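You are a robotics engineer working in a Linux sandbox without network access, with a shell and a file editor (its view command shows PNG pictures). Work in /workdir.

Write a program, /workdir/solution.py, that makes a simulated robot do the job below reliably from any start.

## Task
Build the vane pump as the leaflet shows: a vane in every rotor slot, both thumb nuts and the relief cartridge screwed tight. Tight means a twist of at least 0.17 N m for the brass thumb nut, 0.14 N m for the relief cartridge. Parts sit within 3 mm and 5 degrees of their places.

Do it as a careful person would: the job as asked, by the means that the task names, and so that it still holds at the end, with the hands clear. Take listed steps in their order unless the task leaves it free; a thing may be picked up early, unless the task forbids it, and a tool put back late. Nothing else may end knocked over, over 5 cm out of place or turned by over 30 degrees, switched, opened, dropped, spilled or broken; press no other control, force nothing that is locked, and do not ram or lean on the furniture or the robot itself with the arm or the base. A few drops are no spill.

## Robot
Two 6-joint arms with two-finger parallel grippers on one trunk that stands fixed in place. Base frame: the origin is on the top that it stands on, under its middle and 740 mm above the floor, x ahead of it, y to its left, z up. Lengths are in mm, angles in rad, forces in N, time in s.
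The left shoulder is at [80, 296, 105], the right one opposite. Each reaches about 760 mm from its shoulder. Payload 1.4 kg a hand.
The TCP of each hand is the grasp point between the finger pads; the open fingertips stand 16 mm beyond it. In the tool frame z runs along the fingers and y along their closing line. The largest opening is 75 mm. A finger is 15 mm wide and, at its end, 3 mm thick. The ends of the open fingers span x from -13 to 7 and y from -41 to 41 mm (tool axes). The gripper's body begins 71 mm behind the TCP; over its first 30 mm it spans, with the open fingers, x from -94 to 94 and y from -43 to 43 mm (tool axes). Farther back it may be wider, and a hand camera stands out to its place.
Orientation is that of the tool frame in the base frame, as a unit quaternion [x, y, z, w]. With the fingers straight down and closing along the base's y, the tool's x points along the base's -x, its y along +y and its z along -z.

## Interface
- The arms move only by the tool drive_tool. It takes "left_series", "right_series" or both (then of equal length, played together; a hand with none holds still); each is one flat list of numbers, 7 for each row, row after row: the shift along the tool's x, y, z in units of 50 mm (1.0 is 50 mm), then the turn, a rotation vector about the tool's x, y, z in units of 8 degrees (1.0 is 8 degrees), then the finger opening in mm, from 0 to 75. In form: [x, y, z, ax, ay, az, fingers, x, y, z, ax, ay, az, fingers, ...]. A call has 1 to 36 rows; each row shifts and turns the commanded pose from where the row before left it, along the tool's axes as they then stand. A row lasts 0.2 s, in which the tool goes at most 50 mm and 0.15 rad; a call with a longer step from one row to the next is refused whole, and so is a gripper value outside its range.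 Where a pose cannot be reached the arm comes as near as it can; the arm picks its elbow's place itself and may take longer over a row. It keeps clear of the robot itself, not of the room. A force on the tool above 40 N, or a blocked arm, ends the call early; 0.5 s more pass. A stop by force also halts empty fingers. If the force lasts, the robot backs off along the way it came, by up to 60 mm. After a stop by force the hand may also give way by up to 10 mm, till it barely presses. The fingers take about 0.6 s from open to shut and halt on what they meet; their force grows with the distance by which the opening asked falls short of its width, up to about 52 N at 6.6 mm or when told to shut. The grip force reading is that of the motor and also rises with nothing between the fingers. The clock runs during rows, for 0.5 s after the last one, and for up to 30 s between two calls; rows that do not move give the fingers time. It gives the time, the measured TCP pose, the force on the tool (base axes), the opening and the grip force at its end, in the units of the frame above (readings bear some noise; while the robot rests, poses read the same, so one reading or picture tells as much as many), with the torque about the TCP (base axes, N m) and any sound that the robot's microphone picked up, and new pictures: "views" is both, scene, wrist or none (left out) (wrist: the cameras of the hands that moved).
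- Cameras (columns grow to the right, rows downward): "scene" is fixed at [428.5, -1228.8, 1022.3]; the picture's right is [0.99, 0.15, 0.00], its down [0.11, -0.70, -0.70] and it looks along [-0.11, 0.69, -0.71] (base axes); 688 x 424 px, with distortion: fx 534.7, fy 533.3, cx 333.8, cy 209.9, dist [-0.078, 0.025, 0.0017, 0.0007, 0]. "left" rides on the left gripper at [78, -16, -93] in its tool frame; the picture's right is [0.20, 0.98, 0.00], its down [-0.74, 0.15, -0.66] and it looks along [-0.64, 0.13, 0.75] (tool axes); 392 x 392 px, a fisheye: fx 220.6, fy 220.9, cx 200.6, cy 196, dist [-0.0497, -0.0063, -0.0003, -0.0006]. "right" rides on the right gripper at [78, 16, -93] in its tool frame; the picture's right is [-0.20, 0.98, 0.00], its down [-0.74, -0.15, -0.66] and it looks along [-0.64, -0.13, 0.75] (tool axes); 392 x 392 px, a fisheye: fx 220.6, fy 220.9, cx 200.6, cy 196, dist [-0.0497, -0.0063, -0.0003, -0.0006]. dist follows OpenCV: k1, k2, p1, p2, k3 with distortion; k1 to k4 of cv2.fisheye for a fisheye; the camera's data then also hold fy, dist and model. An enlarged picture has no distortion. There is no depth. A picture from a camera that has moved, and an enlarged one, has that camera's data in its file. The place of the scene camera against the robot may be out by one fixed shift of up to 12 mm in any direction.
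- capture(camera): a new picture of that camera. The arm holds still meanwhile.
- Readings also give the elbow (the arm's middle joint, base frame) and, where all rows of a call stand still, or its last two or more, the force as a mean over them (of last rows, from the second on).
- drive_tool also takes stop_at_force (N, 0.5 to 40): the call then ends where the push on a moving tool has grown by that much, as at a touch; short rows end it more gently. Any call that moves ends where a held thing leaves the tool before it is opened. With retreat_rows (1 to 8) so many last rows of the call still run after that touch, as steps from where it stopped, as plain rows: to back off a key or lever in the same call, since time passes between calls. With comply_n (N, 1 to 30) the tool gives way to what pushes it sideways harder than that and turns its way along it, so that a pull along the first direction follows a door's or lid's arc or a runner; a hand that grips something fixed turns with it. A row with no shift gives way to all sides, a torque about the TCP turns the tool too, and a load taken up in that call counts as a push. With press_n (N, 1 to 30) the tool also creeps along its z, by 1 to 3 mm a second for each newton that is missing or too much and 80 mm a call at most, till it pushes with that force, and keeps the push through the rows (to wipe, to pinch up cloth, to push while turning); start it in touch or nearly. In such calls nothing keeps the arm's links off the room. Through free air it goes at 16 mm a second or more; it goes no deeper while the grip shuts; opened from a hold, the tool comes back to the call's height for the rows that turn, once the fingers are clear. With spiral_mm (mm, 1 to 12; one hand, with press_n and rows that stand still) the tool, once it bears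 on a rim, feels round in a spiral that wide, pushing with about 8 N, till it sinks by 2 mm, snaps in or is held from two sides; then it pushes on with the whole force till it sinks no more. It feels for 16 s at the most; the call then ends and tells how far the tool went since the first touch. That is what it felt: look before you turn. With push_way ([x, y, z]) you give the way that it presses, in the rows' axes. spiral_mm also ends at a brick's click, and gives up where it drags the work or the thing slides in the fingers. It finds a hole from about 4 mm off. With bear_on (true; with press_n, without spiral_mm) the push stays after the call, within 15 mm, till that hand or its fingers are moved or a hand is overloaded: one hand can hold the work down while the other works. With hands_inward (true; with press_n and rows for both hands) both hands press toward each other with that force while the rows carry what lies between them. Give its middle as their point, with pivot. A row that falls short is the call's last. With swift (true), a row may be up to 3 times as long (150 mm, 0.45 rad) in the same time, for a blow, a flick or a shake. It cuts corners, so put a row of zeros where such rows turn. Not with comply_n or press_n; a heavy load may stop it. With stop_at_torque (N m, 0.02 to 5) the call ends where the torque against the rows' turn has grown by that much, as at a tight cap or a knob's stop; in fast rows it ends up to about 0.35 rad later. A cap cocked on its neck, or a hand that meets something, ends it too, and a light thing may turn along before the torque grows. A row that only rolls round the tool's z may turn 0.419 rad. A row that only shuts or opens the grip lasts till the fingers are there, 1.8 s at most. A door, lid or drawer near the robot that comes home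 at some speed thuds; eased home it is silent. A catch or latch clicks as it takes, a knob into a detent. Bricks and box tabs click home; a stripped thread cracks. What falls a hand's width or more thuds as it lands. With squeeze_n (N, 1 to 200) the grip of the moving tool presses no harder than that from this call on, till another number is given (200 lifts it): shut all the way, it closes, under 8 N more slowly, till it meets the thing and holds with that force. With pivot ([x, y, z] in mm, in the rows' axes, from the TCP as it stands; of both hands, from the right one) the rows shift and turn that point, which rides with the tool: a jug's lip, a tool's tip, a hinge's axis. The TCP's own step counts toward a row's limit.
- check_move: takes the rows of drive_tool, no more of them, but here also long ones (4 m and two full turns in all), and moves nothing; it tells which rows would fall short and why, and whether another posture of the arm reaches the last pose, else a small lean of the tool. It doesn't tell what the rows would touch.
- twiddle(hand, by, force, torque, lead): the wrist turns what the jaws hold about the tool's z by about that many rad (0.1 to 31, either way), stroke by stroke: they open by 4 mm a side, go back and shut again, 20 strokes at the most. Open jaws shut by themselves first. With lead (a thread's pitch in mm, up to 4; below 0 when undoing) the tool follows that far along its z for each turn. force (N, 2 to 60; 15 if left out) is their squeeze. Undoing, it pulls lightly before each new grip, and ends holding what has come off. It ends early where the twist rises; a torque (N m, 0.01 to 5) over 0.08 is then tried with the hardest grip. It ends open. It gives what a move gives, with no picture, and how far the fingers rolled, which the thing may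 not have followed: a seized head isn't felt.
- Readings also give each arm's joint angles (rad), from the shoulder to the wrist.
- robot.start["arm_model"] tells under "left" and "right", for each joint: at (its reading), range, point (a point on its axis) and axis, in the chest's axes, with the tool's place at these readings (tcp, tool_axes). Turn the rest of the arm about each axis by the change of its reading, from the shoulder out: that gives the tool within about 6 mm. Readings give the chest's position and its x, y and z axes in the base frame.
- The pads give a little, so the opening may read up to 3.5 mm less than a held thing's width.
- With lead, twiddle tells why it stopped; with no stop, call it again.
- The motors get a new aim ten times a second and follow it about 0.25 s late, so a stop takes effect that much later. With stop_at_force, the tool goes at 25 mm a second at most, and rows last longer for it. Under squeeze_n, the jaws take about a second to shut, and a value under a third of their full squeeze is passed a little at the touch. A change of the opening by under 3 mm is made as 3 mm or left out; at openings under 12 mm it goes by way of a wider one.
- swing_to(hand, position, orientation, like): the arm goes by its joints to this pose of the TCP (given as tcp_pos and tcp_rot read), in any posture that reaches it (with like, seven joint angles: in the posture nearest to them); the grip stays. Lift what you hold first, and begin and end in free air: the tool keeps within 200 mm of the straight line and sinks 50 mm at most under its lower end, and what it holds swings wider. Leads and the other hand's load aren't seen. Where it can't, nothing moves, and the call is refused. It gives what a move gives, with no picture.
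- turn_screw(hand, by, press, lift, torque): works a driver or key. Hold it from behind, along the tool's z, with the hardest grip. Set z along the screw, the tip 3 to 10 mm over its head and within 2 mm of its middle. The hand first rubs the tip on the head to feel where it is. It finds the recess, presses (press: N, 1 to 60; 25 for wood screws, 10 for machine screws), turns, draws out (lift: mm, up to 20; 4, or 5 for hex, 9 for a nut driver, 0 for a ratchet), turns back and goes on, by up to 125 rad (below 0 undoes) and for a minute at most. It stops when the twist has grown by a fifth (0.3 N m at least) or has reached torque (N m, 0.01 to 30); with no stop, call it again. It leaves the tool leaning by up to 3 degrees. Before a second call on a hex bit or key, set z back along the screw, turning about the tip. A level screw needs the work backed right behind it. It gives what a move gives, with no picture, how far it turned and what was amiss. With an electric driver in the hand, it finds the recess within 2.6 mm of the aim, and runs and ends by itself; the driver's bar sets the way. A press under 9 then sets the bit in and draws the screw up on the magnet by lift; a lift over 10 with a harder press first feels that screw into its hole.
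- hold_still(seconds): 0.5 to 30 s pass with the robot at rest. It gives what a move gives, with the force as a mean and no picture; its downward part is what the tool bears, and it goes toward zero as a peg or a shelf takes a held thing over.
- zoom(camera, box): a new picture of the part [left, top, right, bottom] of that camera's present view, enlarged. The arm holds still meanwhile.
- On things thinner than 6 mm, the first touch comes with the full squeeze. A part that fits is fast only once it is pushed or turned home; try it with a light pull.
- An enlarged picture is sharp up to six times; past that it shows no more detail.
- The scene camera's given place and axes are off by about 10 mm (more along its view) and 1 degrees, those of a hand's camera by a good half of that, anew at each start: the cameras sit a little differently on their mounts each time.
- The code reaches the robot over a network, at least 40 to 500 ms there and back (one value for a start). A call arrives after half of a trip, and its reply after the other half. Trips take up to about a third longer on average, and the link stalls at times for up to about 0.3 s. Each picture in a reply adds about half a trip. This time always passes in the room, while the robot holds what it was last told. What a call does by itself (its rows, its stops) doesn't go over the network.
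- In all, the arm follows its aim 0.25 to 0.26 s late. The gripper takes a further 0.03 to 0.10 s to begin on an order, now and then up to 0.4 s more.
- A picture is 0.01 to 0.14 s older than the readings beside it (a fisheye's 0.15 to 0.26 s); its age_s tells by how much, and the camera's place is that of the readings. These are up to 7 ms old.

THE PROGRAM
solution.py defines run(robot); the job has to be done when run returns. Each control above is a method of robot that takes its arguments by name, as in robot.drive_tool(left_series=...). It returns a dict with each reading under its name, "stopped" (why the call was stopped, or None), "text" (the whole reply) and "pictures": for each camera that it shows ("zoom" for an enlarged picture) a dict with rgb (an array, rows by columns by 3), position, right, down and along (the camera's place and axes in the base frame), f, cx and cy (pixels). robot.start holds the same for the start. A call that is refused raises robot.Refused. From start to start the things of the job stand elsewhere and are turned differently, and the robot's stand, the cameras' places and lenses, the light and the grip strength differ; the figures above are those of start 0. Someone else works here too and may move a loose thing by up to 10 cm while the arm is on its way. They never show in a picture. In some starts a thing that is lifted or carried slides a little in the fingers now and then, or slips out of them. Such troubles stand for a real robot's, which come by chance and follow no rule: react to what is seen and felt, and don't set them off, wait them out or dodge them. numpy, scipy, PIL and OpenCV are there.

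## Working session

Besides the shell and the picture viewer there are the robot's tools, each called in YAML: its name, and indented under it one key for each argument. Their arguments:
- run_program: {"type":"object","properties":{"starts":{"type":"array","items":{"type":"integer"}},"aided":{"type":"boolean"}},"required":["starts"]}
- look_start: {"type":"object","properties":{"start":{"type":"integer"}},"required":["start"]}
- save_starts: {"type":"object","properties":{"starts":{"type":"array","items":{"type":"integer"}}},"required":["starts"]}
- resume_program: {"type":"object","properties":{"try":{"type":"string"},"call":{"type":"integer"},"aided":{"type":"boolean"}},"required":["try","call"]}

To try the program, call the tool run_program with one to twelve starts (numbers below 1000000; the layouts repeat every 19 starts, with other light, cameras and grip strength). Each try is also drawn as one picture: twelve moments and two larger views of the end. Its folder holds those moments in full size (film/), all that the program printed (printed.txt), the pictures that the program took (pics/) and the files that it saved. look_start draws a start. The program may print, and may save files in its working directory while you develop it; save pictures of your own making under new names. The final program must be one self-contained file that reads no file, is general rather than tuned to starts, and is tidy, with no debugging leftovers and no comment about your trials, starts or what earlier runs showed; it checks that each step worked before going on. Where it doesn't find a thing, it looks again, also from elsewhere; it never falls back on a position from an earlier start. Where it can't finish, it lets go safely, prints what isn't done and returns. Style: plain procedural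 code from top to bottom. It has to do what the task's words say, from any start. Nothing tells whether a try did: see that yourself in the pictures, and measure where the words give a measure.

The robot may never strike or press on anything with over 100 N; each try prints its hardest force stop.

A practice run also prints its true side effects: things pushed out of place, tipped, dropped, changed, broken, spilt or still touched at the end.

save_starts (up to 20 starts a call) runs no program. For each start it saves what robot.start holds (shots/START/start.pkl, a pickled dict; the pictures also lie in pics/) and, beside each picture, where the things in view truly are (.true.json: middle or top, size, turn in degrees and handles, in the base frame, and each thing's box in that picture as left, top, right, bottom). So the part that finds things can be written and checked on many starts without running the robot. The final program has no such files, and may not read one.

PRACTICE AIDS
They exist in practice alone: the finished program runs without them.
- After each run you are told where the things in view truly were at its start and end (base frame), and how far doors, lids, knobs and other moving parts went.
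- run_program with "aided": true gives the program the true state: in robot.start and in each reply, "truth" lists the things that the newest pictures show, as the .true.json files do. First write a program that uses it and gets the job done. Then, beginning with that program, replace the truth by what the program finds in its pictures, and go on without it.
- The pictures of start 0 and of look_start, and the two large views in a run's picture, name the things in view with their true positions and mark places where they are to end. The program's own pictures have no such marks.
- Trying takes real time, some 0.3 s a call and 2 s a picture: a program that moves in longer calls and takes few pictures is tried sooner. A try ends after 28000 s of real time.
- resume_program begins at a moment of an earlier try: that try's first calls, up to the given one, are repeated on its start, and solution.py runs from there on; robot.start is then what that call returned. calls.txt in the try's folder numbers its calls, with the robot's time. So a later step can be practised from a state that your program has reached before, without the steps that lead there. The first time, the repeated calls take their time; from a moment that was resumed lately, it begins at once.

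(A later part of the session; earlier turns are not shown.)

```bash
cd /workdir; cat src/c_vision.py
```

```text
# ---------------------------------------------------------------- fitting shapes to pictures
# A view is an enlarged picture (which has no distortion) with the pose of its camera.

def make_view(picture, camera):
    rgb = np.asarray(picture['rgb'])[..., :3]
    return Record(rgb=rgb, T=camera, f=picture['f'], centre=np.array([picture['cx'], picture['cy']]), edges=None)


def slopes(rgb):
    """How steeply the colour changes at each pixel, and in which direction."""
    smooth = cv2.GaussianBlur(np.asarray(rgb, np.float32), (0, 0), 0.7)
    gx, gy = (cv2.Scharr(smooth, cv2.CV_32F, dx, 1 - dx, scale=1 / 32) for dx in (1, 0))
    xx, xy, yy = (gx * gx).sum(2), (gx * gy).sum(2), (gy * gy).sum(2)
    return np.sqrt(np.hypot(xx - yy, 2 * xy)), 0.5 * np.arctan2(2 * xy, xx - yy)


def project(view, points):
    d = (points - view.T[:3, 3]) @ view.T[:3, :3]
    return view.centre + view.f * d[..., :2] / np.maximum(d[..., 2:], 1e-3)


def in_picture(view, uv, margin=2):
    return ((uv > margin) & (uv < np.array(view.rgb.shape[1::-1]) - 1 - margin)).all(-1)


def sample(image, uv):
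    """The image's values at a list or a grid of places."""
    uv = np.asarray(uv, np.float32)
    if uv.ndim == 2:
        grid = np.resize(uv, (len(uv) // 1000 + 1, 1000, 2))
        return sample(image, grid).reshape(-1, *image.shape[2:])[:len(uv)]
    return cv2.remap(image, uv[..., 0], uv[..., 1], cv2.INTER_LINEAR, borderMode=cv2.BORDER_REPLICATE)


def seen_edges(eye, shape, T, screens=()):
    """The rows of the shape's edge table that show to the eye when the shape is at T."""
    back = inv(T)
    e = shape.edges
    to_eye = unit(moved(back, eye) - e[:, :3])
    a, b = (to_eye * e[:, 6:9]).sum(1), (to_eye * e[:, 9:12]).sum(1)
    e = e[(a * b < 0) | ((e[:, 12] > 0) & (a > 0.08) & (b > 0.08))]
    e = e[~hidden(moved(back, eye), e[:, :3] + 3 * e[:, 13:] * unit(moved(back, eye) - e[:, :3]), shape.solids)]
    return e[~hidden(eye, moved(T, e[:, :3]), [s for screen in screens for s in screen.solids])]


def picture_edges(view):
    """The edge points of the picture, with their normals and how clear each is (0 to 1)."""
    if view.edges is None:
        size, angle = slopes(view.rgb)
        grain = max(2., 3 * np.percentile(size[::3, ::3], 35))
        j, i = np.nonzero((size > grain) & (size > 0.3 * cv2.dilate(size, np.ones((5, 5)))))
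        uv, normals = np.c_[i, j].astype(float), np.c_[np.cos(angle[j, i]), np.sin(angle[j, i])]
        left, right = (sample(size, (uv + s * normals)) for s in (-1, 1))
        mid = size[j, i]
        peak = (mid > left) & (mid >= right) & in_picture(view, uv)
        uv += normals * (0.5 * (left - right) / np.minimum(left + right - 2 * mid, -1e-6))[:, None]
        clear = (mid[peak] - 0.8 * grain) / (mid[peak] + 0.8 * grain)
        view.edges = Record(uv=uv[peak], normals=normals[peak], clear=clear, tree=cKDTree(uv[peak]))
    return view.edges


def pair_edges(view, rows, T, reach):
    """Pairs the edge rows of a shape at T with the picture's edge points within reach pixels."""
    points = moved(T, rows[:, :3])
    uv = project(view, points)
    along = project(view, points + rows[:, 3:6] @ T[:3, :3].T) - uv
    half = norm(along, axis=1)
    across = unit(along[:, ::-1] * [1, -1])
    edges = picture_edges(view)
    lists = edges.tree.query_ball_point(uv, np.hypot(half, reach))
    i = np.repeat(np.arange(len(uv)), [len(near) for near in lists])
    j = np.concatenate([[], *lists]).astype(int)
    d = edges.uv[j] - uv[i]
    agree = (edges.normals[j] * across[i]).sum(1) ** 2
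    keep = (abs((d * along[i]).sum(1)) <= half[i] ** 2) & (agree > 0.8)
    i, j, d, agree = i[keep], j[keep], d[keep], agree[keep]
    to_camera = inv(view.T) @ T
    c = moved(to_camera, rows[:, :3])
    pull = np.c_[across, -(across * c[:, :2]).sum(1) / c[:, 2]] * view.f / c[:, 2:] @ to_camera[:3, :3]
    return Record(J=np.c_[pull, np.cross(rows[:, :3], pull)], length=2 * half, row=i, point=j,
                  offset=(d * across[i]).sum(1), clear=edges.clear[j] * np.minimum(1, 8 * (agree - 0.8)))


def pair_weights(pairs, moves, width):
    """How much each pair counts once the rows have moved across themselves by so many pixels."""
    near = np.exp(-0.5 * ((pairs.offset - moves[pairs.row]) / width) ** 2)
    weights = pairs.clear * near / (np.bincount(pairs.point, near)[pairs.point] + 0.15)
    claimed = np.bincount(pairs.row, weights, len(moves))
    return weights / np.maximum(claimed / (pairs.length + 0.5), 1)[pairs.row]


def fit(sights, T, spread, widths=(5, 3, 2, 1.3, 0.9, 0.7), anchor=None):
    """Moves a thing from T till its edges lie on those of the pictures.

    A sight is a view, the thing's shape in it, and the shapes that may hide it there.
    spread is how far (mm and rad, in the shape's axes) it may plausibly be from the anchor, or
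    from T. The result holds the pose and its covariance, the length in pixels of the edges that
    should show, and the share of them that was found.
    """
    anchor = T if anchor is None else anchor
    prior = np.diag(1 / np.asarray(spread, float) ** 2)
    result = Record(T=T, score=0., length=0., cov=inv(prior))
    for width in widths:
        paired = []
        for view, shape, screens in sights:
            rows = seen_edges(view.T[:3, 3], shape, T, screens)
            rows = rows[in_picture(view, project(view, moved(T, rows[:, :3])))]
            if len(rows):
                paired.append(pair_edges(view, rows, T, 3 * width + 1))
        if not paired:
            return result
        length = sum(pairs.length.sum() for pairs in paired)
        noise = width ** 2 * max(5., length / 150)
        away, step = twist(inv(anchor) @ T), np.zeros(6)
        for _ in range(6):
            info, push = prior, -prior @ away
            for pairs in paired:
                weights = pair_weights(pairs, pairs.J @ step, width) / noise
                info = info + (pairs.J.T * np.bincount(pairs.row, weights, len(pairs.J))) @ pairs.J
                push = push + pairs.J.T @ np.bincount(pairs.row, weights * pairs.offset, len(pairs.J))
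            step = np.linalg.solve(info, push)
        T = T @ pose(step[:3], step[3:])
        found = sum(pair_weights(pairs, pairs.J @ step, 0.6).sum() for pairs in paired)
        result = Record(T=T, score=found / length, length=length, cov=inv(info))
    return result


def top_view(view, centre, half, z, grain):
    """The picture as seen from above on the level z, and which of its pixels are real."""
    ticks = np.arange(-int(half / grain), int(half / grain) + 1) * grain
    x, y = np.meshgrid(centre[0] + ticks, centre[1] + ticks)
    uv = project(view, np.dstack([x, y, np.full_like(x, z)]))
    shrink = grain * view.f / norm(view.T[:3, 3] - [*centre[:2], z])
    rgb = cv2.GaussianBlur(view.rgb, (0, 0), 0.35 * shrink) if shrink > 1.5 else view.rgb
    return sample(rgb, uv.clip(-9, 2000)), in_picture(view, uv)


def direction_maps(rgb, real):
    """For each of 12 directions, how clearly an edge of that direction runs near each pixel."""
    size, angle = slopes(rgb)
    ridge = size > 0.75 * cv2.dilate(size, np.ones((3, 3)))
    clear = np.maximum(size - 1.5, 0) * ridge * real
    clear = clear / (clear + 6)
    maps = []
    for k in range(12):
        m = (clear * np.cos(angle - k * PI / 12) ** 12).astype(np.float32)
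        m = cv2.GaussianBlur(cv2.dilate(m, np.ones((2, 2)), anchor=(k % 2, k % 2)), (0, 0), 0.9)
        maps.append(m - 0.5 * cv2.blur(m, (15, 15)))
    return maps


def search(view, shape, T, radius, turns, grain, screens=(), keep=3):
    """The best poses for the shape within radius of T, level with it and turned by one of turns."""
    eye = view.T[:3, 3]
    corners = moved(T, corners_of(shape))
    z = corners[:, 2].mean()
    layouts = []
    for turn in turns:
        U = pose(T[:3, 3], (0, 0, turn)) @ shift(*-T[:3, 3]) @ T
        rows = seen_edges(eye, shape, U, screens)
        rows = rows[::len(rows) // 250 + 1]
        ends = [moved(U, rows[:, :3] + s * rows[:, 3:6]) - eye for s in (0, 0.1)]
        a, b = (eye[:2] + e[:, :2] * (z - eye[2]) / np.minimum(e[:, 2:], -1) for e in ends)
        directions = np.round(np.arctan2((a - b)[:, 0], (b - a)[:, 1]) / (PI / 12)).astype(int) % 12
        layouts.append((U, np.round((a - T[:2, 3]) / grain).astype(int).clip(-300, 300), directions))
    r = int(radius / grain) + 1
    n = r + max(abs(cells).max(initial=0) for _, cells, _ in layouts) + 1
    maps = direction_maps(*top_view(view, T[:2, 3], (n + 0.5) * grain, z, grain))
    scores = np.zeros((len(layouts), 2 * r + 1, 2 * r + 1), np.float32)
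    for score, (_, cells, directions) in zip(scores, layouts):
        for (i, j), k in zip(cells + n - r, directions):
            score += maps[k][j:j + 2 * r + 1, i:i + 2 * r + 1]
        score /= max(len(cells), 1)
    best = []
    for _ in range(keep):
        k, j, i = np.unravel_index(scores.argmax(), scores.shape)
        best.append((scores[k, j, i], shift((i - r) * grain, (j - r) * grain) @ layouts[k][0]))
        scores[max(k - 2, 0):k + 3, max(j - 4, 0):j + 5, max(i - 4, 0):i + 5] = -1
    return best
```

```bash
cd /workdir; cat src/d_arm.py src/e_plan.py
```

```text
# ---------------------------------------------------------------- the arms
# Joints, from the shoulder out: swing, shoulder, elbow, wrist pitch, wrist yaw, roll.

LOWEST = np.array([-2.5, -1.5, 0.32, -1.5, -1.5, -2.02])
HIGHEST = np.array([2.5, 2.0, 3.0, 1.505, 1.5, 2.02])
AXES = (2, 1, 1, 1, 0, 2)
UPPER_ARM, FOREARM, WRIST, HAND = 264., (245., 60.), 74., np.array([44., 0., 166.3])
FRICTION = np.array([5.5, 15.5, 12.5, 8.5, 9.5, 10.5]) / 1000  # how far a joint trails its command
BACKLASH = np.array([2.7, 1., 0.1, 1.1, 2., 2.2]) / 1000
STIFFNESS = np.array([80., 80., 80., 10., 10., 10.]) * 1000  # N mm / rad
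HOME = np.array([0, 0.42, 1.28, 1.43, 0, 0])  # the posture in which the tool's place reads true
DOWN = rot_y(PI)

world = Record()


def other_arm(arm):
    return world.arms[arm is world.arms[0]]


def link_poses(arm, q):
    """The frames of the six joints, and last that of the tool."""
    frames = [shift(*arm.base) @ rot_z(q[0])]
    frames.append(frames[-1] @ shift(20) @ rot_y(q[1]))
    frames.append(frames[-1] @ shift(0, 0, UPPER_ARM) @ rot_y(q[2] - PI / 2))
    frames.append(frames[-1] @ shift(FOREARM[0], 0, FOREARM[1]) @ rot_y(q[3] - PI / 2))
    frames.append(frames[-1] @ shift(0, 0, -WRIST) @ rot_x(q[4]))
    frames.append(frames[-1] @ rot_z(q[5]))
    return frames + [frames[-1] @ DOWN @ shift(*HAND)]


def tool_pose(arm, q):
    return link_poses(arm, q)[-1]


def joints_for(arm, T):
    """The joint angles that put the tool at T; not numbers where the arm is too short."""
    w = T[:3, 3] - T[:3, :3] @ HAND - arm.base
    swing = np.arctan2(w[1], w[0])
    M = rot_z(-swing) @ T @ DOWN
    pitch = np.arctan2(M[0, 2], M[2, 2])
    out, up = np.hypot(w[0], w[1]) - 20 + WRIST * sin(pitch), w[2] + WRIST * cos(pitch)
    fore = np.hypot(*FOREARM)
    bend = (out ** 2 + up ** 2 - UPPER_ARM ** 2 - fore ** 2) / (2 * UPPER_ARM * fore)
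    if abs(bend) > 1:
        return np.full(6, np.nan)
    bend = np.arccos(bend)
    shoulder = np.arctan2(out, up) - np.arctan2(fore * sin(bend), UPPER_ARM + fore * cos(bend))
    elbow = bend + np.arctan2(FOREARM[1], FOREARM[0])
    return np.array([swing, shoulder, elbow, pitch + PI - shoulder - elbow,
                     -np.arcsin(np.clip(M[1, 2], -1, 1)), np.arctan2(M[1, 0], M[1, 1])])


def joint_torques(frames, point, force, first=0):
    """What a force at a point of the arm, beyond joint number first, does to the joints up to it."""
    levers = np.array([point - F[:3, 3] for F in frames[:6]])
    axes = np.array([F[:3, k] for F, k in zip(frames, AXES)])
    return (np.cross(levers, force) * axes).sum(1) * (np.arange(6) <= first)


def joint_errors(arm, q, belief=None):
    """How far the true joint angles lie from those read: six offsets, and sag under the arm's weight."""
    errors = (world.belief if belief is None else belief)[arm.slots]
    frames = link_poses(arm, q)
    weights = [(1, (frames[1] + frames[2])[:3, 3] / 2, 12), (2, (frames[2] + frames[3])[:3, 3] / 2, 10),
               (4, frames[4][:3, 3], 9), (5, moved(frames[6], (-30, 0, -100)), 9)]
    load = sum(joint_torques(frames, point, -weight * UP, joint) for joint, point, weight in weights) / 1000
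    return errors[:6] + load * [0, errors[6], errors[7], errors[8], errors[8], 0]


def true_joints(arm, belief=None):
    return arm.read - arm.play + joint_errors(arm, arm.read, belief)


def base_for(arm, belief=None):
    """Where the arm has to be thought to stand, for its joint errors to cancel at HOME."""
    return arm.foot + (tool_pose(arm, HOME) - tool_pose(arm, HOME + joint_errors(arm, HOME, belief)))[:3, 3]


def hand_pose(arm, belief=None):
    T = tool_pose(arm, true_joints(arm, belief))
    return T if belief is None else shift(*base_for(arm, belief) - arm.base) @ T


def slack(arm, q):
    """How far the true angles q are from the nearest stop of a joint; below zero beyond it.

    An arm that is thought to stand off its foot meets the stops of its elbow and wrist early when it is stretched.
    """
    if np.isnan(q[0]):
        return -1.
    errors = world.belief[arm.slots]
    read = q - errors[:6] - np.array([0, 8, 0, 0, 0, 0]) * errors[6] - np.array([0, 0, 5.6, 0, 0, 0]) * errors[7]
    ahead, bend = (arm.base - arm.foot) @ [cos(q[0]), sin(q[0]), 0], max(q[2] - 0.24, 0.01)
    return min((read - LOWEST).min(), (HIGHEST - read).min(), (q - LOWEST).min() + 0.015, (HIGHEST - q).min() + 0.015,
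               bend - np.sqrt(abs(ahead) / 120), HIGHEST[3] + 0.015 - q[3] - ahead / (740 * sin(bend / 2)))


def camera_pose(picture):
    axes = np.c_[picture['right'], picture['down'], picture['along']]
    return pose(picture['position'], Rotation.from_matrix(axes).as_rotvec())


def read_joints(arm, reply):
    """The joint angles of a reply, refined by the place of the tool that comes with them."""
    j = reply[arm.name + '_joint angles']
    rough = np.array([-arm.side * j[0], j[1], j[3], j[4], arm.side * (j[5] - PI / 2), arm.side * j[6]])
    T = tool_pose(arm, rough)
    T[:3, 3] += 0.7 * (arm.base - arm.foot + reply[arm.name + '_tcp_pos'] - T[:3, 3])
    fine = joints_for(arm, T)
    return fine if abs(fine - rough).max() < 0.05 else rough


def take_reading(reply):
    world.reply = reply
    for arm in world.arms:
        q = read_joints(arm, reply)
        arm.play = np.clip(arm.play + q - arm.read, -BACKLASH, BACKLASH)
        arm.read, arm.width = q, reply[arm.name + '_width']
    return reply


def new_arm(name, side, start):
    foot = np.round(start['chest position']) + [60, 300 * side, 0]
    arm = Record(name=name, side=side, foot=foot, base=foot, grip=75., held=None, doubt=25., lessons=[], failures=[],
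                 anchored=True, play=np.zeros(6), bias=np.zeros(6), heading=np.zeros(6), friction=FRICTION.copy(),
                 lens=start['pictures'][name], slots=slice(3, 12) if side > 0 else slice(12, 21))
    arm.read = arm.aim = read_joints(arm, start)
    arm.mount = inv(tool_pose(arm, arm.read)) @ camera_pose(arm.lens)
    return arm


def row_between(T, U, opening):
    d = twist(inv(T) @ U)
    return [round(float(x), 7) for x in (*d[:3] / 50, *d[3:] / (8 * DEG), opening)]


def fell_short(reply):
    return 'out of reach' in reply['text']


def send(arm, aims, grip=None, **options):
    """Commands these joint angles one after another, in as many rows as it takes."""
    arm.grip = arm.grip if grip is None else float(np.clip(grip, 0, 75))
    rows, T = [], tool_pose(arm, arm.aim)
    for aim in aims:
        aim = np.clip(aim, LOWEST - 0.025, HIGHEST + 0.025)
        d = twist(inv(T) @ tool_pose(arm, aim))
        n = int(max(norm(d[:3]) / 42, norm(d[3:]) / 0.13)) + 1
        for k in range(1, n + 1):
            U = tool_pose(arm, arm.aim + (aim - arm.aim) * k / n)
            rows.append(row_between(T, U, arm.grip))
            T = U
        arm.aim = aim
    for k in range(0, len(rows), 36):
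        series = {arm.name + '_series': sum(rows[k:k + 36], [])}
        reply = take_reading(world.robot.drive_tool(**series, **options))
        if reply['stopped']:
            anchor(arm)
            raise Trouble('the %s arm was stopped: %s' % (arm.name, reply['stopped']))
        if fell_short(reply):
            note('SHORT', arm.name, arm.read, (arm.aim - arm.read) * 1000, [key + ': ' + str(reply[key]) for key in reply if 'out of reach' in key])
            anchor(arm)
            break
    return reply


def anchor(arm):
    """Sets the command to where the arm is, for the robot changes it where a move is stopped or falls short."""
    arm.aim = arm.read.clip(LOWEST, HIGHEST)
    T = shift(*arm.foot - arm.base) @ tool_pose(arm, arm.aim)
    try:
        world.robot.swing_to(hand=arm.name, position=T[:3, 3].tolist(), like=world.reply[arm.name + '_joint angles'],
                             orientation=Rotation.from_matrix(T[:3, :3]).as_quat().tolist())
        arm.anchored = True
    except world.robot.Refused as refusal:
        note('ANCHOR', arm.read, refusal)
        arm.anchored = False
    take_reading(world.robot.hold_still(seconds=0.5))


# ---------------------------------------------------------------- keeping clear of things
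# An arm is taken as a set of balls (x, y, z, radius), and all else as convex solids whose faces
# look along BEARINGS.

BEARINGS = np.vstack([np.c_[circle(cos(a), n), np.full(n, sin(a))]
                      for a, n in ((0, 16), (29.2 * DEG, 8), (60 * DEG, 4), (PI / 2, 1))])
LEVERS = np.array([450, 450, 350, 260, 200, 110])  # how far a rad of each joint moves the hand
MARGIN = 14.
HOVER = 45.
CLUTTER = 30.  # loose things stay below this height


def bounds(points, yaw=0., grow=0.):
    normals = BEARINGS @ rot_z(yaw)[:3, :3].T
    return np.c_[normals, -(points @ normals.T).max(0) - grow]


def level_bounds(z):
    return np.tile([0, 0, 1, -z], (len(BEARINGS), 1))


def balls_between(a, b, radius, n):
    return np.c_[np.linspace(a, b, n), np.full(n, radius)]


def moved_balls(T, balls):
    return np.c_[moved(T, balls[:, :3]), balls[:, 3]]


def ball_gap(a, b):
    return (norm(a[:, None, :3] - b[:, :3], axis=2) - a[:, 3:] - b[:, 3]).min()


def link_balls(arm, frames):
    """Balls for the base and upper arm (the first seven), the forearm and the wrist."""
    shoulder, elbow, pitch, yaw = (F[:3, 3] + share * (arm.foot - arm.base) for F, share in zip(frames[1:], (1, 0.5, 0, 0)))
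    return np.vstack([[*arm.foot[:2], 85, 50], balls_between(shoulder, elbow, 46, 6), balls_between(elbow, pitch, 52, 6),
                      balls_between(pitch, yaw, 45, 2)])


def hand_balls(arm, opening, load=None):
    """Balls for the hand's body (the first 17), the fingers at this opening and the points of a load, in the tool frame."""
    rows = [[x, y, -76, 20] for x in (-74, -53, -32, -11) for y in (-27, 0, 27)]
    rows += [[-48, 0, -112, 40], [-44, 0, -152, 38], [15, 0, -106, 20], [50, 0, -102, 20], [*arm.mount[:3, 3], 24]]
    finger = [[x, y, -55, 8] for x in np.linspace(-88, 0, 9) for y in (7, 19)] + [[-66, 11, -46, 8]]
    for z in (14.8, 11, 6, 0, -7, -14, -22, -32, -43):
        front, pad, outer, back = (np.interp(-z, -FINGER[:, 0], column) for column in FINGER.T[1:])
        for s in np.linspace(0, 1, int((front - back) / (4.5 + (16 - z) / 8)) + 2):
            r = max(1.2, (outer - pad) / 2 * (1 - 0.3 * s))
            finger.append([front - r / 2 + s * (back - front + r), pad + r, z, r])
    rows += [[x, side * (opening / 2 + y), z, r] for (x, y, z, r), side in product(finger, (-1, 1))]
    return np.vstack([rows] + ([] if load is None else [np.c_[load, np.zeros(len(load))]]))


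def bulk_points(kind):
    """Points that fill the bulk of a thing."""
    corners = corners_of(kind.shape)
    ticks = [np.linspace(a, b, int((b - a) / 13) + 2) for a, b in zip(corners.min(0), corners.max(0))]
    points = np.array(list(product(*ticks)))
    points[:, :2] *= kind.radius / norm(points[:, :2], axis=1, keepdims=True).clip(kind.radius)
    return points


def room_for(arm, opening=None, but=(), floor=CLUTTER):
    """What the arm has to keep clear of, apart from the things in but."""
    mast = np.vstack([np.c_[circle(r, x=x), np.full(24, z)] for x, z, r in ((0, 70, 48), (-60, 700, 30), (-300, 700, 30))])
    solids = [level_bounds(floor), bounds(mast)]
    foot = corners_of(solid((rectangle(76, 204), 3), (circle(42), 60)))
    solids += [bounds(foot + a.foot * [1, 1, 0]) for a in world.arms]
    for thing in world.things:
        if thing not in but and thing.in_hand is None:
            solids += [bounds(moved(thing.T, corners), yaw_of(thing.T), thing.doubt) for corners in thing.kind.blocks]
    other = other_arm(arm)
    frames = link_poses(other, true_joints(other))
    load = None if arm.held in (None, *but) else moved(arm.held.in_hand, bulk_points(arm.held.kind))
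    return Record(planes=np.vstack(solids).astype(np.float32).T,
                  hand=hand_balls(arm, arm.width if opening is None else opening, load),
                  other=np.r_[link_balls(other, frames), moved_balls(frames[6], hand_balls(other, other.width)[:17]),
                              [[*moved(frames[6], (-15, y, -20)), 42] for y in (-30, 30)]])


def solid_gaps(balls, room):
    balls = balls.astype(np.float32)
    depth = (balls[:, :3] @ room.planes[:3] + room.planes[3]).reshape(len(balls), -1, len(BEARINGS)).max(2)
    return (depth - balls[:, 3:]).min(0)


def gaps(arm, q, room, first=2):
    """How far the arm at q, from its ball number first on, is from each solid of the room, the other arm and itself."""
    frames = link_poses(arm, q)
    links, hand = link_balls(arm, frames), moved_balls(frames[6], room.hand)
    balls = np.r_[links[first:], hand]
    return np.r_[solid_gaps(balls, room), ball_gap(balls, room.other) - 40, ball_gap(hand, links[:6]) - 5]


def distance(a, b):
    return norm((a - b) * LEVERS)


def failures_near(arm, q):
    return sum(distance(q, bad) < 40 for bad in arm.failures)


def way_is_free(arm, a, b, room, ends):
    """Whether the straight way between joint angles keeps the margin, or gains it near the ends."""
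    n = int(distance(a, b) / 14) + 2
    for k in sorted(range(n), key=lambda k: -(k & -k)):
        q = a + (b - a) * k / (n - 1)
        need = np.min([gap - 1.5 + 0.15 * max(distance(q, end) - 45, 0) for end, gap in ends], axis=0).clip(None, MARGIN)
        if (gaps(arm, q, room) < need).any():
            return False
    return True


def bearing_of(arm, point):
    return np.arctan2(point[1] - arm.base[1], point[0] - arm.base[0])


def leant(arm, T, lean):
    """The tool's pose T, leant so that the fingers point away from the arm's base."""
    outward = shift(*T[:3, 3]) @ rot_z(bearing_of(arm, T[:3, 3]))
    return outward @ rot_y(-lean) @ inv(outward) @ T


def leaning(arm, T, otherwise):
    """The joint angles that put the tool at T, leaning it outward where they must."""
    postures = (joints_for(arm, leant(arm, T, lean)) for lean in np.arange(0, 0.9, 0.05))
    return next((q for q in postures if slack(arm, q) > 0), otherwise)


def raised(arm, q, height):
    return leaning(arm, shift(0, 0, height) @ tool_pose(arm, q), q)


def backed(arm, T, rise=0.):
    """The joint angles for the tool to hover over T."""
    return leaning(arm, shift(0, 0, rise) @ T @ shift(0, 0, -HOVER), joints_for(arm, T))


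def permitted(arm, T, opening):
    """Whether the robot, which keeps clear of itself, lets the tool come down to T and move about there."""
    q = joints_for(arm, T)
    low, high = (p - joint_errors(arm, p) for p in (q, raised(arm, q, 60)))
    stops = [arm.aim, np.r_[0, high[1:]], high]
    poses = [tool_pose(arm, p) for a, b in zip(stops, stops[1:]) for p in np.linspace(a, b, 10, endpoint=False)]
    tests = [tool_pose(arm, p + [swing, 0, 0, 0, 0, 0]) for p in (high, (high + low) / 2, low) for swing in (0.035, -0.035)]
    tests += [shift(x, y) @ tool_pose(arm, low) for x, y in circle(10, 6)]
    rows = [row_between(A, B, opening) for A, B in zip(poses + tests, poses[1:] + tests)]
    text = world.robot.check_move(**{arm.name + '_series': sum(rows, [])})['text']
    short = text.split('(')[0].replace(',', ' ').split()
    return not any(str(len(rows) - k) in short for k in range(len(tests)))


def tucked(swing, roll=0.):
    return np.array([swing, -0.42, 1.82, 1.42, 0, roll])


def route(arm, goal, start=None):
    """Joint angles by way of which the arm gets to the goal, or None."""
    start = true_joints(arm) if start is None else start
    room = room_for(arm)
    ends = [(q, gaps(arm, q, room)) for q in (start, goal)]
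    stops = [[q, *(raised(arm, q, h) for h in (25, 55, 100)), tucked(q[0], q[5]), tucked(q[0])] for q in (start, goal)]
    lift = max(tool_pose(arm, q)[2, 3] for q in (start, goal))
    for q, own in zip((start, goal), stops):
        own += [raised(arm, q, lift + h - tool_pose(arm, q)[2, 3]) for h in (0, 25)]
    chance = np.random.default_rng(0)
    known = {}

    def free(a, b):
        key = a.tobytes() + b.tobytes()
        if key not in known:
            known[key] = way_is_free(arm, a, b, room, ends)
        return known[key]

    for _ in range(4):
        ways = [[start, a, b, goal] for a, b in product(*stops)]
        for way in sorted(ways, key=lambda way: sum(map(distance, way, way[1:]))):
            if free(*way[:2]) and free(*way[2:]) and free(*way[1:3]):
                return [b for a, b in zip(way, way[1:]) if distance(a, b) > 0.5]
        for own in stops:
            guesses = [own[chance.integers(len(own))] + chance.normal(0, [0.3, 0.3, 0.3, 0.3, 0.15, 0.6]) for _ in range(10)]
            own += [q for q in guesses if slack(arm, q) > 0]
    return None


# ---------------------------------------------------------------- moving
# The joints trail their command by their friction, so the command is put ahead by that much.

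def load_droop(arm, q):
    """How far the weight of the held thing pulls the joints from their command."""
    if arm.held is None:
        return 0
    frames = link_poses(arm, q)
    return joint_torques(frames, frames[6][:3, 3], -arm.held.kind.weight * UP, 5) / STIFFNESS


def follow(arm, path, grip=None, **options):
    """Moves through a list of true joint angles, a row for each."""
    aims, last = [], true_joints(arm)
    for q in path:
        arm.heading = np.where(abs(q - last) > 3e-4, np.sign(q - last), arm.heading)
        lead = arm.bias + arm.heading * (arm.friction + BACKLASH)
        aims.append(q - joint_errors(arm, q) - load_droop(arm, q) + lead)
        last = q
    return send(arm, aims, grip, **options)


def sweep(arm, way, grip):
    """Moves through the joint angles of a way, easing in and out of each leg. Tells whether all went as commanded."""
    path, anchored = [true_joints(arm)], arm.anchored
    for q in way:
        leg = q - path[-1]
        n = int(max(distance(path[-1], q) / 42, abs(leg).max() / 0.12)) + 2
        path += [path[-1] + leg * sin(PI / 2 * (k + 1) / (n + 1)) ** 2 / sin(PI / 2 * n / (n + 1)) ** 2 for k in range(n)]
    if fell_short(follow(arm, path[1:] + path[-1:], grip)):
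        return False
    if anchored and abs(arm.read - arm.aim - load_droop(arm, path[-1])).max() < 0.06:
        return True
    anchor(arm)
    return False


def travel(arm, goal, grip=None):
    """Moves through free air to the true joint angles goal, and learns how the joints trail."""
    for _ in range(3):
        start = true_joints(arm)
        way = None if np.isnan(goal[0]) else route(arm, goal)
        if way is None:
            raise Trouble('the %s arm finds no free way' % arm.name)
        if sweep(arm, way, grip):
            last_leg = goal - [start, start, *way][-2]
            short = (goal - true_joints(arm)).clip(-0.012, 0.012) * (abs(last_leg) > 0.04)
            arm.bias = arm.bias + 0.12 * short
            arm.friction = (arm.friction + 0.06 * short * arm.heading).clip(0.6 * FRICTION, 1.5 * FRICTION)
            return
    arm.failures.append(goal)
    raise Trouble('the %s arm fell short' % arm.name)


def line(arm, T, step=10., grip=None, start=None, **options):
    """Moves the tool straight to T, by so many mm a row."""
    start = hand_pose(arm) if start is None else start
    d = twist(inv(start) @ T)
    n = int(max(norm(d[:3]), 80 * norm(d[3:])) / step) + 1
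    path = [joints_for(arm, blend(start, T, k / n)) for k in range(1, n + 1)]
    if np.isnan(path).any():
        raise Trouble('a place is beyond the reach of the %s arm' % arm.name)
    return follow(arm, path + path[-1:], grip, **options)


def nudge(arm, step, boost=0., rows=2):
    """Moves some joints by small true angles and leaves the others slack."""
    heading = np.sign(step)
    arm.heading = np.where(heading, heading, arm.heading)
    lead = heading * (arm.friction * (1 + boost) + BACKLASH) - arm.play * abs(heading)
    rest = arm.read + arm.bias - load_droop(arm, arm.read)
    return send(arm, [rest + lead + step * min(k + 1, rows - 1) / (rows - 1) for k in range(rows)])


JOINT_SETS = [np.flatnonzero(used) for used in product((0, 1), repeat=6) if 0 < sum(used) < 6]


def settle(arm, goal, point, tolerance, tries=10):
    """Nudges the joints till a point of the tool is where it would be at the true angles goal.

    tolerance is how far it may be off sideways and in height (mm), in tilt and in turn (rad).
    Returns the miss that is left, in tolerances.
    """
    frames = link_poses(arm, goal)
    axes = np.array([F[:3, k] for F, k in zip(frames, AXES)])
    levers = moved(frames[6], point) - [F[:3, 3] for F in frames[:6]]
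    J = np.r_[np.cross(axes, levers).T, axes.T] / np.repeat(tolerance, (2, 1, 2, 1))[:, None]
    boost = np.zeros(6)
    for k in range(tries):
        before = true_joints(arm)
        miss = J @ (goal - before)
        if norm(miss) < 1 + (k / tries) ** 2:
            break
        if norm(miss) > 25:
            raise Trouble('the %s hand is far from where it was sent' % arm.name)
        plans = [(joints, np.linalg.lstsq(J[:, joints], miss, rcond=None)[0]) for joints in JOINT_SETS]
        joints, angles = min(plans, key=lambda p: norm(J[:, p[0]] @ p[1] - miss) ** 2 + norm(J[:, p[0]] * 0.0012) ** 2
                             + (p[1] @ p[1]) * 300)
        step = np.zeros(6)
        step[joints] = angles
        nudge(arm, step, boost * (np.sign(step) == arm.heading))
        boost = np.where((true_joints(arm) - before) * step < 0.3 * step ** 2, boost + 0.2, 0)
    return norm(J @ (goal - true_joints(arm)))


def set_grip(arm, opening, **options):
    return send(arm, [arm.aim], opening, **options)
```

```bash
cd /workdir; cat src/f_look.py
```

```text
# ---------------------------------------------------------------- taking pictures

def lens_pixels(lens, rays):
    """Where rays (x / z, y / z) fall in a camera's own, distorted picture."""
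    K = np.array([[lens['f'], 0, lens['cx']], [0, lens['fy'], lens['cy']], [0, 0, 1]])
    rays = np.array(rays, float).reshape(1, -1, 2)
    if lens['model'] == 'fisheye':
        return cv2.fisheye.distortPoints(rays, K, np.array(lens['dist'], float))[0]
    points = np.c_[rays[0], np.ones(rays.shape[1])]
    return cv2.projectPoints(points, np.zeros(3), np.zeros(3), K, np.array(lens['dist'], float))[0][:, 0]


def lens_rays(lens, pixels):
    K = np.array([[lens['f'], 0, lens['cx']], [0, lens['fy'], lens['cy']], [0, 0, 1]])
    undistort = cv2.fisheye.undistortPoints if lens['model'] == 'fisheye' else cv2.undistortPoints
    return undistort(np.array(pixels, float).reshape(1, -1, 2), K, np.array(lens['dist'], float)).reshape(-1, 2)


def enlarge(name, lens, camera, points):
    """An enlarged picture of just that part of a camera's view in which the points lie."""
    d = moved(inv(camera), points)
    rays = (d[:, :2] / np.maximum(d[:, 2:], 1)).clip(-1.9, 1.9)
    middle, half = (rays.min(0) + rays.max(0)) / 2, np.maximum(np.ptp(rays, axis=0) / 2, 0.05)
    if lens['model'] == 'fisheye':
        half = half.max()
    wanted = np.r_[middle - half, middle + half]
    last = np.array(lens['rgb'].shape[1::-1]) - 1.
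    box = lens_pixels(lens, wanted).ravel()
    for _ in range(40):
        box = np.r_[box[:2].clip(0, last - 20), box[2:].clip(20, last)]
        got = lens_rays(lens, box[[[0, 1], [2, 1], [2, 3], [0, 3]]])
        box = box + 0.6 * lens['f'] * (np.arctan(wanted) - np.arctan(np.r_[got.min(0), got.max(0)]))
    low = box[:2].clip(0, last - 20)
    box = np.r_[low, box[2:].clip(low + 20, last)]
    reply = world.robot.zoom(camera=name, box=[float(x) for x in box])
    return make_view(reply['pictures']['zoom'], camera)


def look(arm, points, hand=None):
    """A picture of the points by the hand's camera; hand is the tool's pose in the points' frame."""
    return enlarge(arm.name, arm.lens, (hand_pose(arm) if hand is None else hand) @ arm.mount, points)


def box_points(T, size):
    return moved(T, np.array(list(product((-0.5, 0.5), repeat=3))) * size)


def calibrate_mount(arm):
    """Finds where the hand's camera truly sits from the outlines of the fingers at two openings."""
    sights = []
    for opening in (25, 75):
        send(arm, [arm.aim] * 3, grip=opening)
        fingers = fingers_shape(arm.width)
        for y in (0,) if opening < 50 else (-42, 42):
            view = look(arm, box_points(shift(0, y, -5), (10, 55, 60)), np.eye(4))
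            sights.append((view, fingers, ()))
    spread = (8, 5, 8, 0.006, 0.006, 0.006)
    along = arm.mount[:3, 2]
    fits = [fit(sights, shift(*(depth * along)), spread, (30, 20, 14, 10, 7, 5, 3, 2, 1.3, 0.9), np.eye(4))
            for depth in (0, 10, -10)]
    best = max(fits, key=lambda f: f.score)
    if best.score > 0.4:
        arm.mount = inv(best.T) @ arm.mount


# ---------------------------------------------------------------- learning the arms' errors
# world.belief holds the pump's x, y and yaw, then nine errors for each arm. Each sight of the pump,
# or of a thing that stands level on the table, corrects it.

USUAL_ERRORS = [0, -0.015, 0.005, 0, 0, 0, 0.001, 0, 0.005]
ERROR_SPREAD = [0.01, 0.018, 0.025, 0.055, 0.028, 0.048, 0.001, 0.004, 0.004]
MODEL_NOISE = np.diag([0.5, 0.5, 0.5, 0.003, 0.003, 0.003]) ** 2


def pump_pose(belief=None):
    x, y, yaw = (world.belief if belief is None else belief)[:3]
    return shift(x, y) @ rot_z(yaw)


def levelled(T, z=0.):
    return shift(*T[:2, 3], z) @ rot_z(yaw_of(T))


def believe(belief, covariance):
    world.belief, world.belief_cov = belief, covariance
    for arm in world.arms:
        arm.base = base_for(arm)


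def learn(arm, found, expected, rows=range(6)):
    """Corrects the belief by a fit made from the arm's present pose; expected(belief, T) is where the thing is."""
    in_hand, rows = inv(hand_pose(arm)) @ found.T, list(rows)
    if any(n >= len(rows) and distance(q, arm.read) < 60 for n, q in arm.lessons):
        return True

    def miss(belief):
        T = hand_pose(arm, belief) @ in_hand
        return twist(inv(expected(belief, T)) @ T)[rows]

    belief, P = world.belief, world.belief_cov
    noise = (4 * found.cov + MODEL_NOISE)[np.ix_(rows, rows)]
    for _ in range(3):
        now = miss(belief)
        H = np.array([(miss(belief + 1e-5 * e) - now) / 1e-5 for e in np.eye(len(belief))]).T
        surprise = now + H @ (world.belief - belief)
        weight = inv(H @ P @ H.T + noise)
        belief = world.belief - P @ H.T @ weight @ surprise
    if surprise @ weight @ surprise > 12 * len(rows):
        return False
    believe(belief, P - P @ H.T @ weight @ H @ P)
    found.T = hand_pose(arm) @ in_hand
    arm.lessons.append((len(rows), arm.read))
    return True


# ---------------------------------------------------------------- looking at things

def new_thing(kind, T, doubt):
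    """doubt is how far (mm) the thing may be from T. A thing in a holder has its seat in the holder's frame."""
    thing = Record(kind=kind, T=T, doubt=doubt, rest=T[2, 3], in_hand=None, holder=None, seat=None, fitted=False,
                   seen_by=None)
    world.things.append(thing)
    return thing


def things_of(kind):
    return [thing for thing in world.things if thing.kind.name == kind.name]


def seen_at(arm, thing, T, doubt=0.):
    thing.T, thing.doubt, thing.seen_by = T, doubt, arm
    for other in world.things:
        if other.holder is thing:
            seen_at(arm, other, T @ other.seat, doubt)


def vanes_in(thing):
    """The vanes that stand in the thing, if it is their holder."""
    return [vane for vane in things_of(VANE) if thing in things_of(HOLDER) and vane.holder is thing and vane.in_hand is None]


def screens_for(arm, thing=None):
    """The shapes that may hide the thing from the hand's camera."""
    hand = hand_pose(arm)
    if arm.held is not None:
        arm.held.T = hand @ arm.held.in_hand
    others = [t for t in world.things if t not in (thing, *vanes_in(thing)) and t.kind is not COVER and t.doubt < 12]
    screens = [placed(hand, fingers_shape(arm.width))]
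    for other in others:  # the ring's solid has no bore, so it is kept below the top of the rotor in it
        over = max(0., (other.T - thing.T)[2, 3]) if other.kind is RING and thing in fitted(ROTOR) else 0.
        screens.append(placed(shift(0, 0, -2.5 * other.fitted - over) @ other.T, unmarked(other.kind.shape)))
    return screens


def points_of(thing, grow=0.):
    corners = corners_of(thing.kind.shape)
    return moved(thing.T, np.vstack([corners + grow * way for way in np.r_[np.eye(3), -np.eye(3)]]))


def view_joints(arm, point, away, lean=0., side=0., roll=0.):
    """The joint angles from which the camera sees the point from so far away, if they are free."""
    in_tool = arm.mount[:3, 3] + away * unit(np.array([-0.5, 0.1 * arm.side, 0.86]))
    T = shift(*point) @ rot_z(bearing_of(arm, point)) @ rot_y(-lean) @ rot_x(side) @ rot_z(roll) @ DOWN @ shift(*-in_tool)
    q = joints_for(arm, T)
    if slack(arm, q) < 0.01 + arm.doubt / 300 or failures_near(arm, q) or gaps(arm, q, room_for(arm)).min() < MARGIN:
        return None
    tall = [placed(t.T, unmarked(t.kind.shape)) for t in world.things
            if t.kind is LEAFLET or t.kind is PUMP and norm(point[:2] - t.T[:2, 3]) > 60]
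    return None if hidden((T @ arm.mount)[:3, 3], np.array([point]), joined(*tall).solids)[0] else q


def go_to_view(arm, point, away, rolls=(0, 0.8, -0.8, 1.6, -1.6)):
    """Brings the camera to about so far from the point, as upright as it can. Tells whether it could."""
    for farther, lean, roll in product((1, 1.2, 1.5, 1.9, 2.4), (0, 0.15, 0.3, 0.5, 0.7), rolls):
        q = view_joints(arm, point, away * farther, lean, 0, roll)
        if q is not None and route(arm, q) is not None:
            travel(arm, q)
            return True
    return False


def merit(found, length):
    """The score of a fit, less if not so long a stretch of its edges shows."""
    return found.score * min(found.length / length, 1)


def best_fit(sights, starts, spread, widths=(5, 3, 2, 1.3, 0.9, 0.7), length=1.):
    return max((fit(sights, T, spread, widths) for T in starts), key=lambda found: merit(found, length))


def sight_pump(arm):
    """Measures where the pump is against the hand, and learns from it. Tells whether it was seen."""
    pump = world.pump
    pump.T = pump_pose()
    view = look(arm, points_of(pump, 3 + min(pump.doubt + arm.doubt, 25)))
    screens = screens_for(arm, pump)
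    sights, T = [(view, PUMP.shape, screens)], pump_pose()
    found = fit(sights, T, (4, 4, 4, 0.03, 0.03, 0.03), (8, 5, 3, 2, 1.3, 0.9, 0.7))
    if found.score < 0.33 or arm.doubt > 3:
        starts = [U for z in (0, -arm.doubt / 3, arm.doubt / 3)
                  for _, U in search(view, PUMP.shape, shift(0, 0, z) @ T, 15 + pump.doubt + arm.doubt,
                                     np.arange(-3, 4) * 2.5 * DEG, 1.5, screens, 1)]
        found = best_fit(sights, starts + [found.T], (10, 10, 15, 0.06, 0.06, 0.06), (14, 10, 7, 5, 3, 2, 1.3, 0.9, 0.7))
    note('pump', arm, view, found, T)
    if found.score < 0.25 or not learn(arm, found, lambda belief, T: pump_pose(belief)):
        return False
    seen_at(arm, pump, found.T)
    arm.doubt /= 3
    return True


def colours_at(view, T, points):
    return sample(view.rgb, project(view, moved(T, points))).astype(float)


def vane_shows(view, T, in_pocket):
    """Whether the picture is brick red where the top of a vane at T would be. By a pocket, a dark red will do."""
    red, green, blue = np.median(colours_at(view, T, list(product((-4, -2, 0, 2, 4), (-0.7, 0, 0.7), (23.5,)))), axis=0)
    note('red', red - 2 * green + blue, (red + 4) / (green + 4))
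    return red + 4 > 1.17 * (green + 4) if in_pocket else red - 2 * green + blue > 10


def sight_thing(arm, thing, radius=10., turn=0.1, view=None):
    """Measures a thing that stands level on the table or in its holder. Tells whether it is there."""
    if thing in vanes_in(thing.holder):
        view = look(arm, points_of(thing, 38))
        return sight_thing(arm, thing.holder, radius, turn / 2, view) and vane_shows(view, thing.T, True)
    kind, T = thing.kind, levelled(thing.T, thing.T[2, 3] if thing.seen_by is arm or thing.rest is None else thing.rest)
    view = view or look(arm, points_of(thing, radius))
    shape, screens = joined(kind.shape, *[placed(vane.seat, VANE.shape) for vane in vanes_in(thing)]), screens_for(arm, thing)
    grain = max(0.3, 1.5 * norm(view.T[:3, 3] - T[:3, 3]) / view.f)
    steps = int(min(turn, kind.period / 2) * kind.radius / (2 * grain))
    turns = np.arange(-steps, steps + 1) * 2 * grain / kind.radius
    starts = [U @ spin for _, U in search(view, shape, T, radius, turns, grain, screens, 2) for spin in kind.spins]
    spread = (3, 3, 2.5, 0.1 if kind is LYING_CARTRIDGE else 0.012, 0.012, 0.1)
    found = best_fit([(view, shape, screens)], starts, spread, (7, 5, 3, 2, 1.3, 0.9, 0.7))
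    note(kind.name, arm, view, found, thing.T)
    if found.score < 0.22:
        return False
    if kind is LYING_CARTRIDGE:
        found.T = found.T @ rot_x(-np.arctan2(found.T[2, 1], found.T[2, 2]))
    found.T = found.T @ rot_z(kind.period * round(wrap(yaw_of(T) - yaw_of(found.T)) / kind.period))
    if thing.rest is not None:
        learn(arm, found, lambda belief, T: levelled(T, thing.rest), (2, 4) if kind.upright else (2, 3, 4))
    seen_at(arm, thing, found.T, max(0., (norm((view.T - T)[:3, 3]) - 220) / 35))
    for twin in things_of(kind):
        if twin is not thing and twin.holder is None and norm((twin.T - thing.T)[:3, 3]) < kind.radius + twin.doubt:
            world.things.remove(twin)
    return True


def lose(thing):
    """Forgets a thing and what it holds, so that it is looked for again."""
    world.things = [other for other in world.things if thing not in (other, other.holder)]
    world.last_seen = thing.T[:3, 3] * [1, 1, 0]
    if thing.holder is not None and thing.holder.kind is HOLDER:
        thing.holder.doubt = 10.


def sight_or_lose(arm, thing, radius, turn=0.1):
    if not sight_thing(arm, thing, radius, turn):
        if not thing.fitted:
            lose(thing)
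        raise Trouble('the %s is not where it was' % thing.kind.name)


def holds(arm):
    """Whether the thing that was taken still keeps the fingers apart."""
    return arm.width > 0.5 * arm.held.gripped


def sight_held(arm, known=True, least=0.1):
    """Measures how the held thing sits in the fingers; the fit has to score at least least.

    If that is known, it is taken to sit as before or to have slid down, unless another pose fits clearly better.
    """
    if not holds(arm):
        raise Trouble('the %s has slipped out' % arm.held.kind.name)
    thing, hand = arm.held, hand_pose(arm)
    thing.T = hand @ thing.in_hand
    pads = hand @ shift(0, 0, 12) @ rot_y(np.arctan2(-hand[2, 0], -hand[2, 2]))
    view = look(arm, points_of(thing, 5))
    fingers = [placed(hand, fingers_shape(arm.width))]
    sights = [[(view, placed(inv(pads) @ thing.T @ spin, thing.kind.shape), fingers)] for spin in thing.kind.spins]
    widths, spread = (10, 7, 5, 3, 2, 1.3, 0.9, 0.7), (1.5, 0.5, 1.5, 0.015, 0.06, 0.03)
    length = 0.75 * fit(sights[0], pads, spread, (0.7,)).length + 1
    fits = [(0., best_fit(sight, [pads @ shift(x, 0, x) for x in (0, 1.5, -1.5)], spread, widths, length)) for sight in sights]
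    for sight, z in product(sights if known else (), (0, 2, 4, 6)):
        fits.append((0.06 if z else 0.08, fit(sight, pads @ shift(0, 0, z), (0.1, 0.1, 0.7, 0.002, 0.004, 0.002))))
    if max(found.score for _, found in fits) < 0.3 or abs(arm.width - thing.gripped) > 2:
        far = [pads @ shift(x, 0, z) @ rot_y(a) for x, z, a in product((-4, 0, 4), (0, 4, 8), (-0.2, 0, 0.2))]
        far += [pads @ rot_z(a) for a in (-0.36, -0.18, 0.18, 0.36) if thing.kind is not VANE]
        rough = best_fit(sights[0], far, (3, 0.5, 3, 0.06, 0.15, 0.1), (20, 14) + widths, length)
        fits += [(-0.08, fit(sight, rough.T, spread, widths)) for sight in sights]
    found = max(fits, key=lambda pair: pair[0] + merit(pair[1], length))[1]
    T = found.T @ inv(pads) @ thing.T
    note('held ' + thing.kind.name, arm, view, Record(T=T, score=found.score, length=found.length), thing.T)
    if found.score < least:
        raise Trouble('the %s does not sit in the fingers as it should' % thing.kind.name)
    thing.T, thing.in_hand, thing.gripped = T, inv(hand) @ T, arm.width


def calibrate_arm(arm):
    """Looks at the pump from several sides."""
    middle = moved(world.pump.T, (20, 0, 40))
    for away, side, roll in ((300, 0, 0), (260, 0, 1.1), (250, 0.2, -1.1), (240, -0.2, 0.3), (235, 0, 1.9), (235, 0, -1.9)):
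        q = next((q for lean in (0, 0.15, 0.3, 0.5, 0.7) for far in (1, 1.3)
                  if (q := view_joints(arm, middle, away * far, lean, side, roll)) is not None), None)
        if q is not None and route(arm, q) is not None:
            travel(arm, q)
            sight_pump(arm)
    if arm.doubt > 10:
        raise Trouble('the %s camera does not see the pump' % arm.name)


def note(*_):
    pass
```

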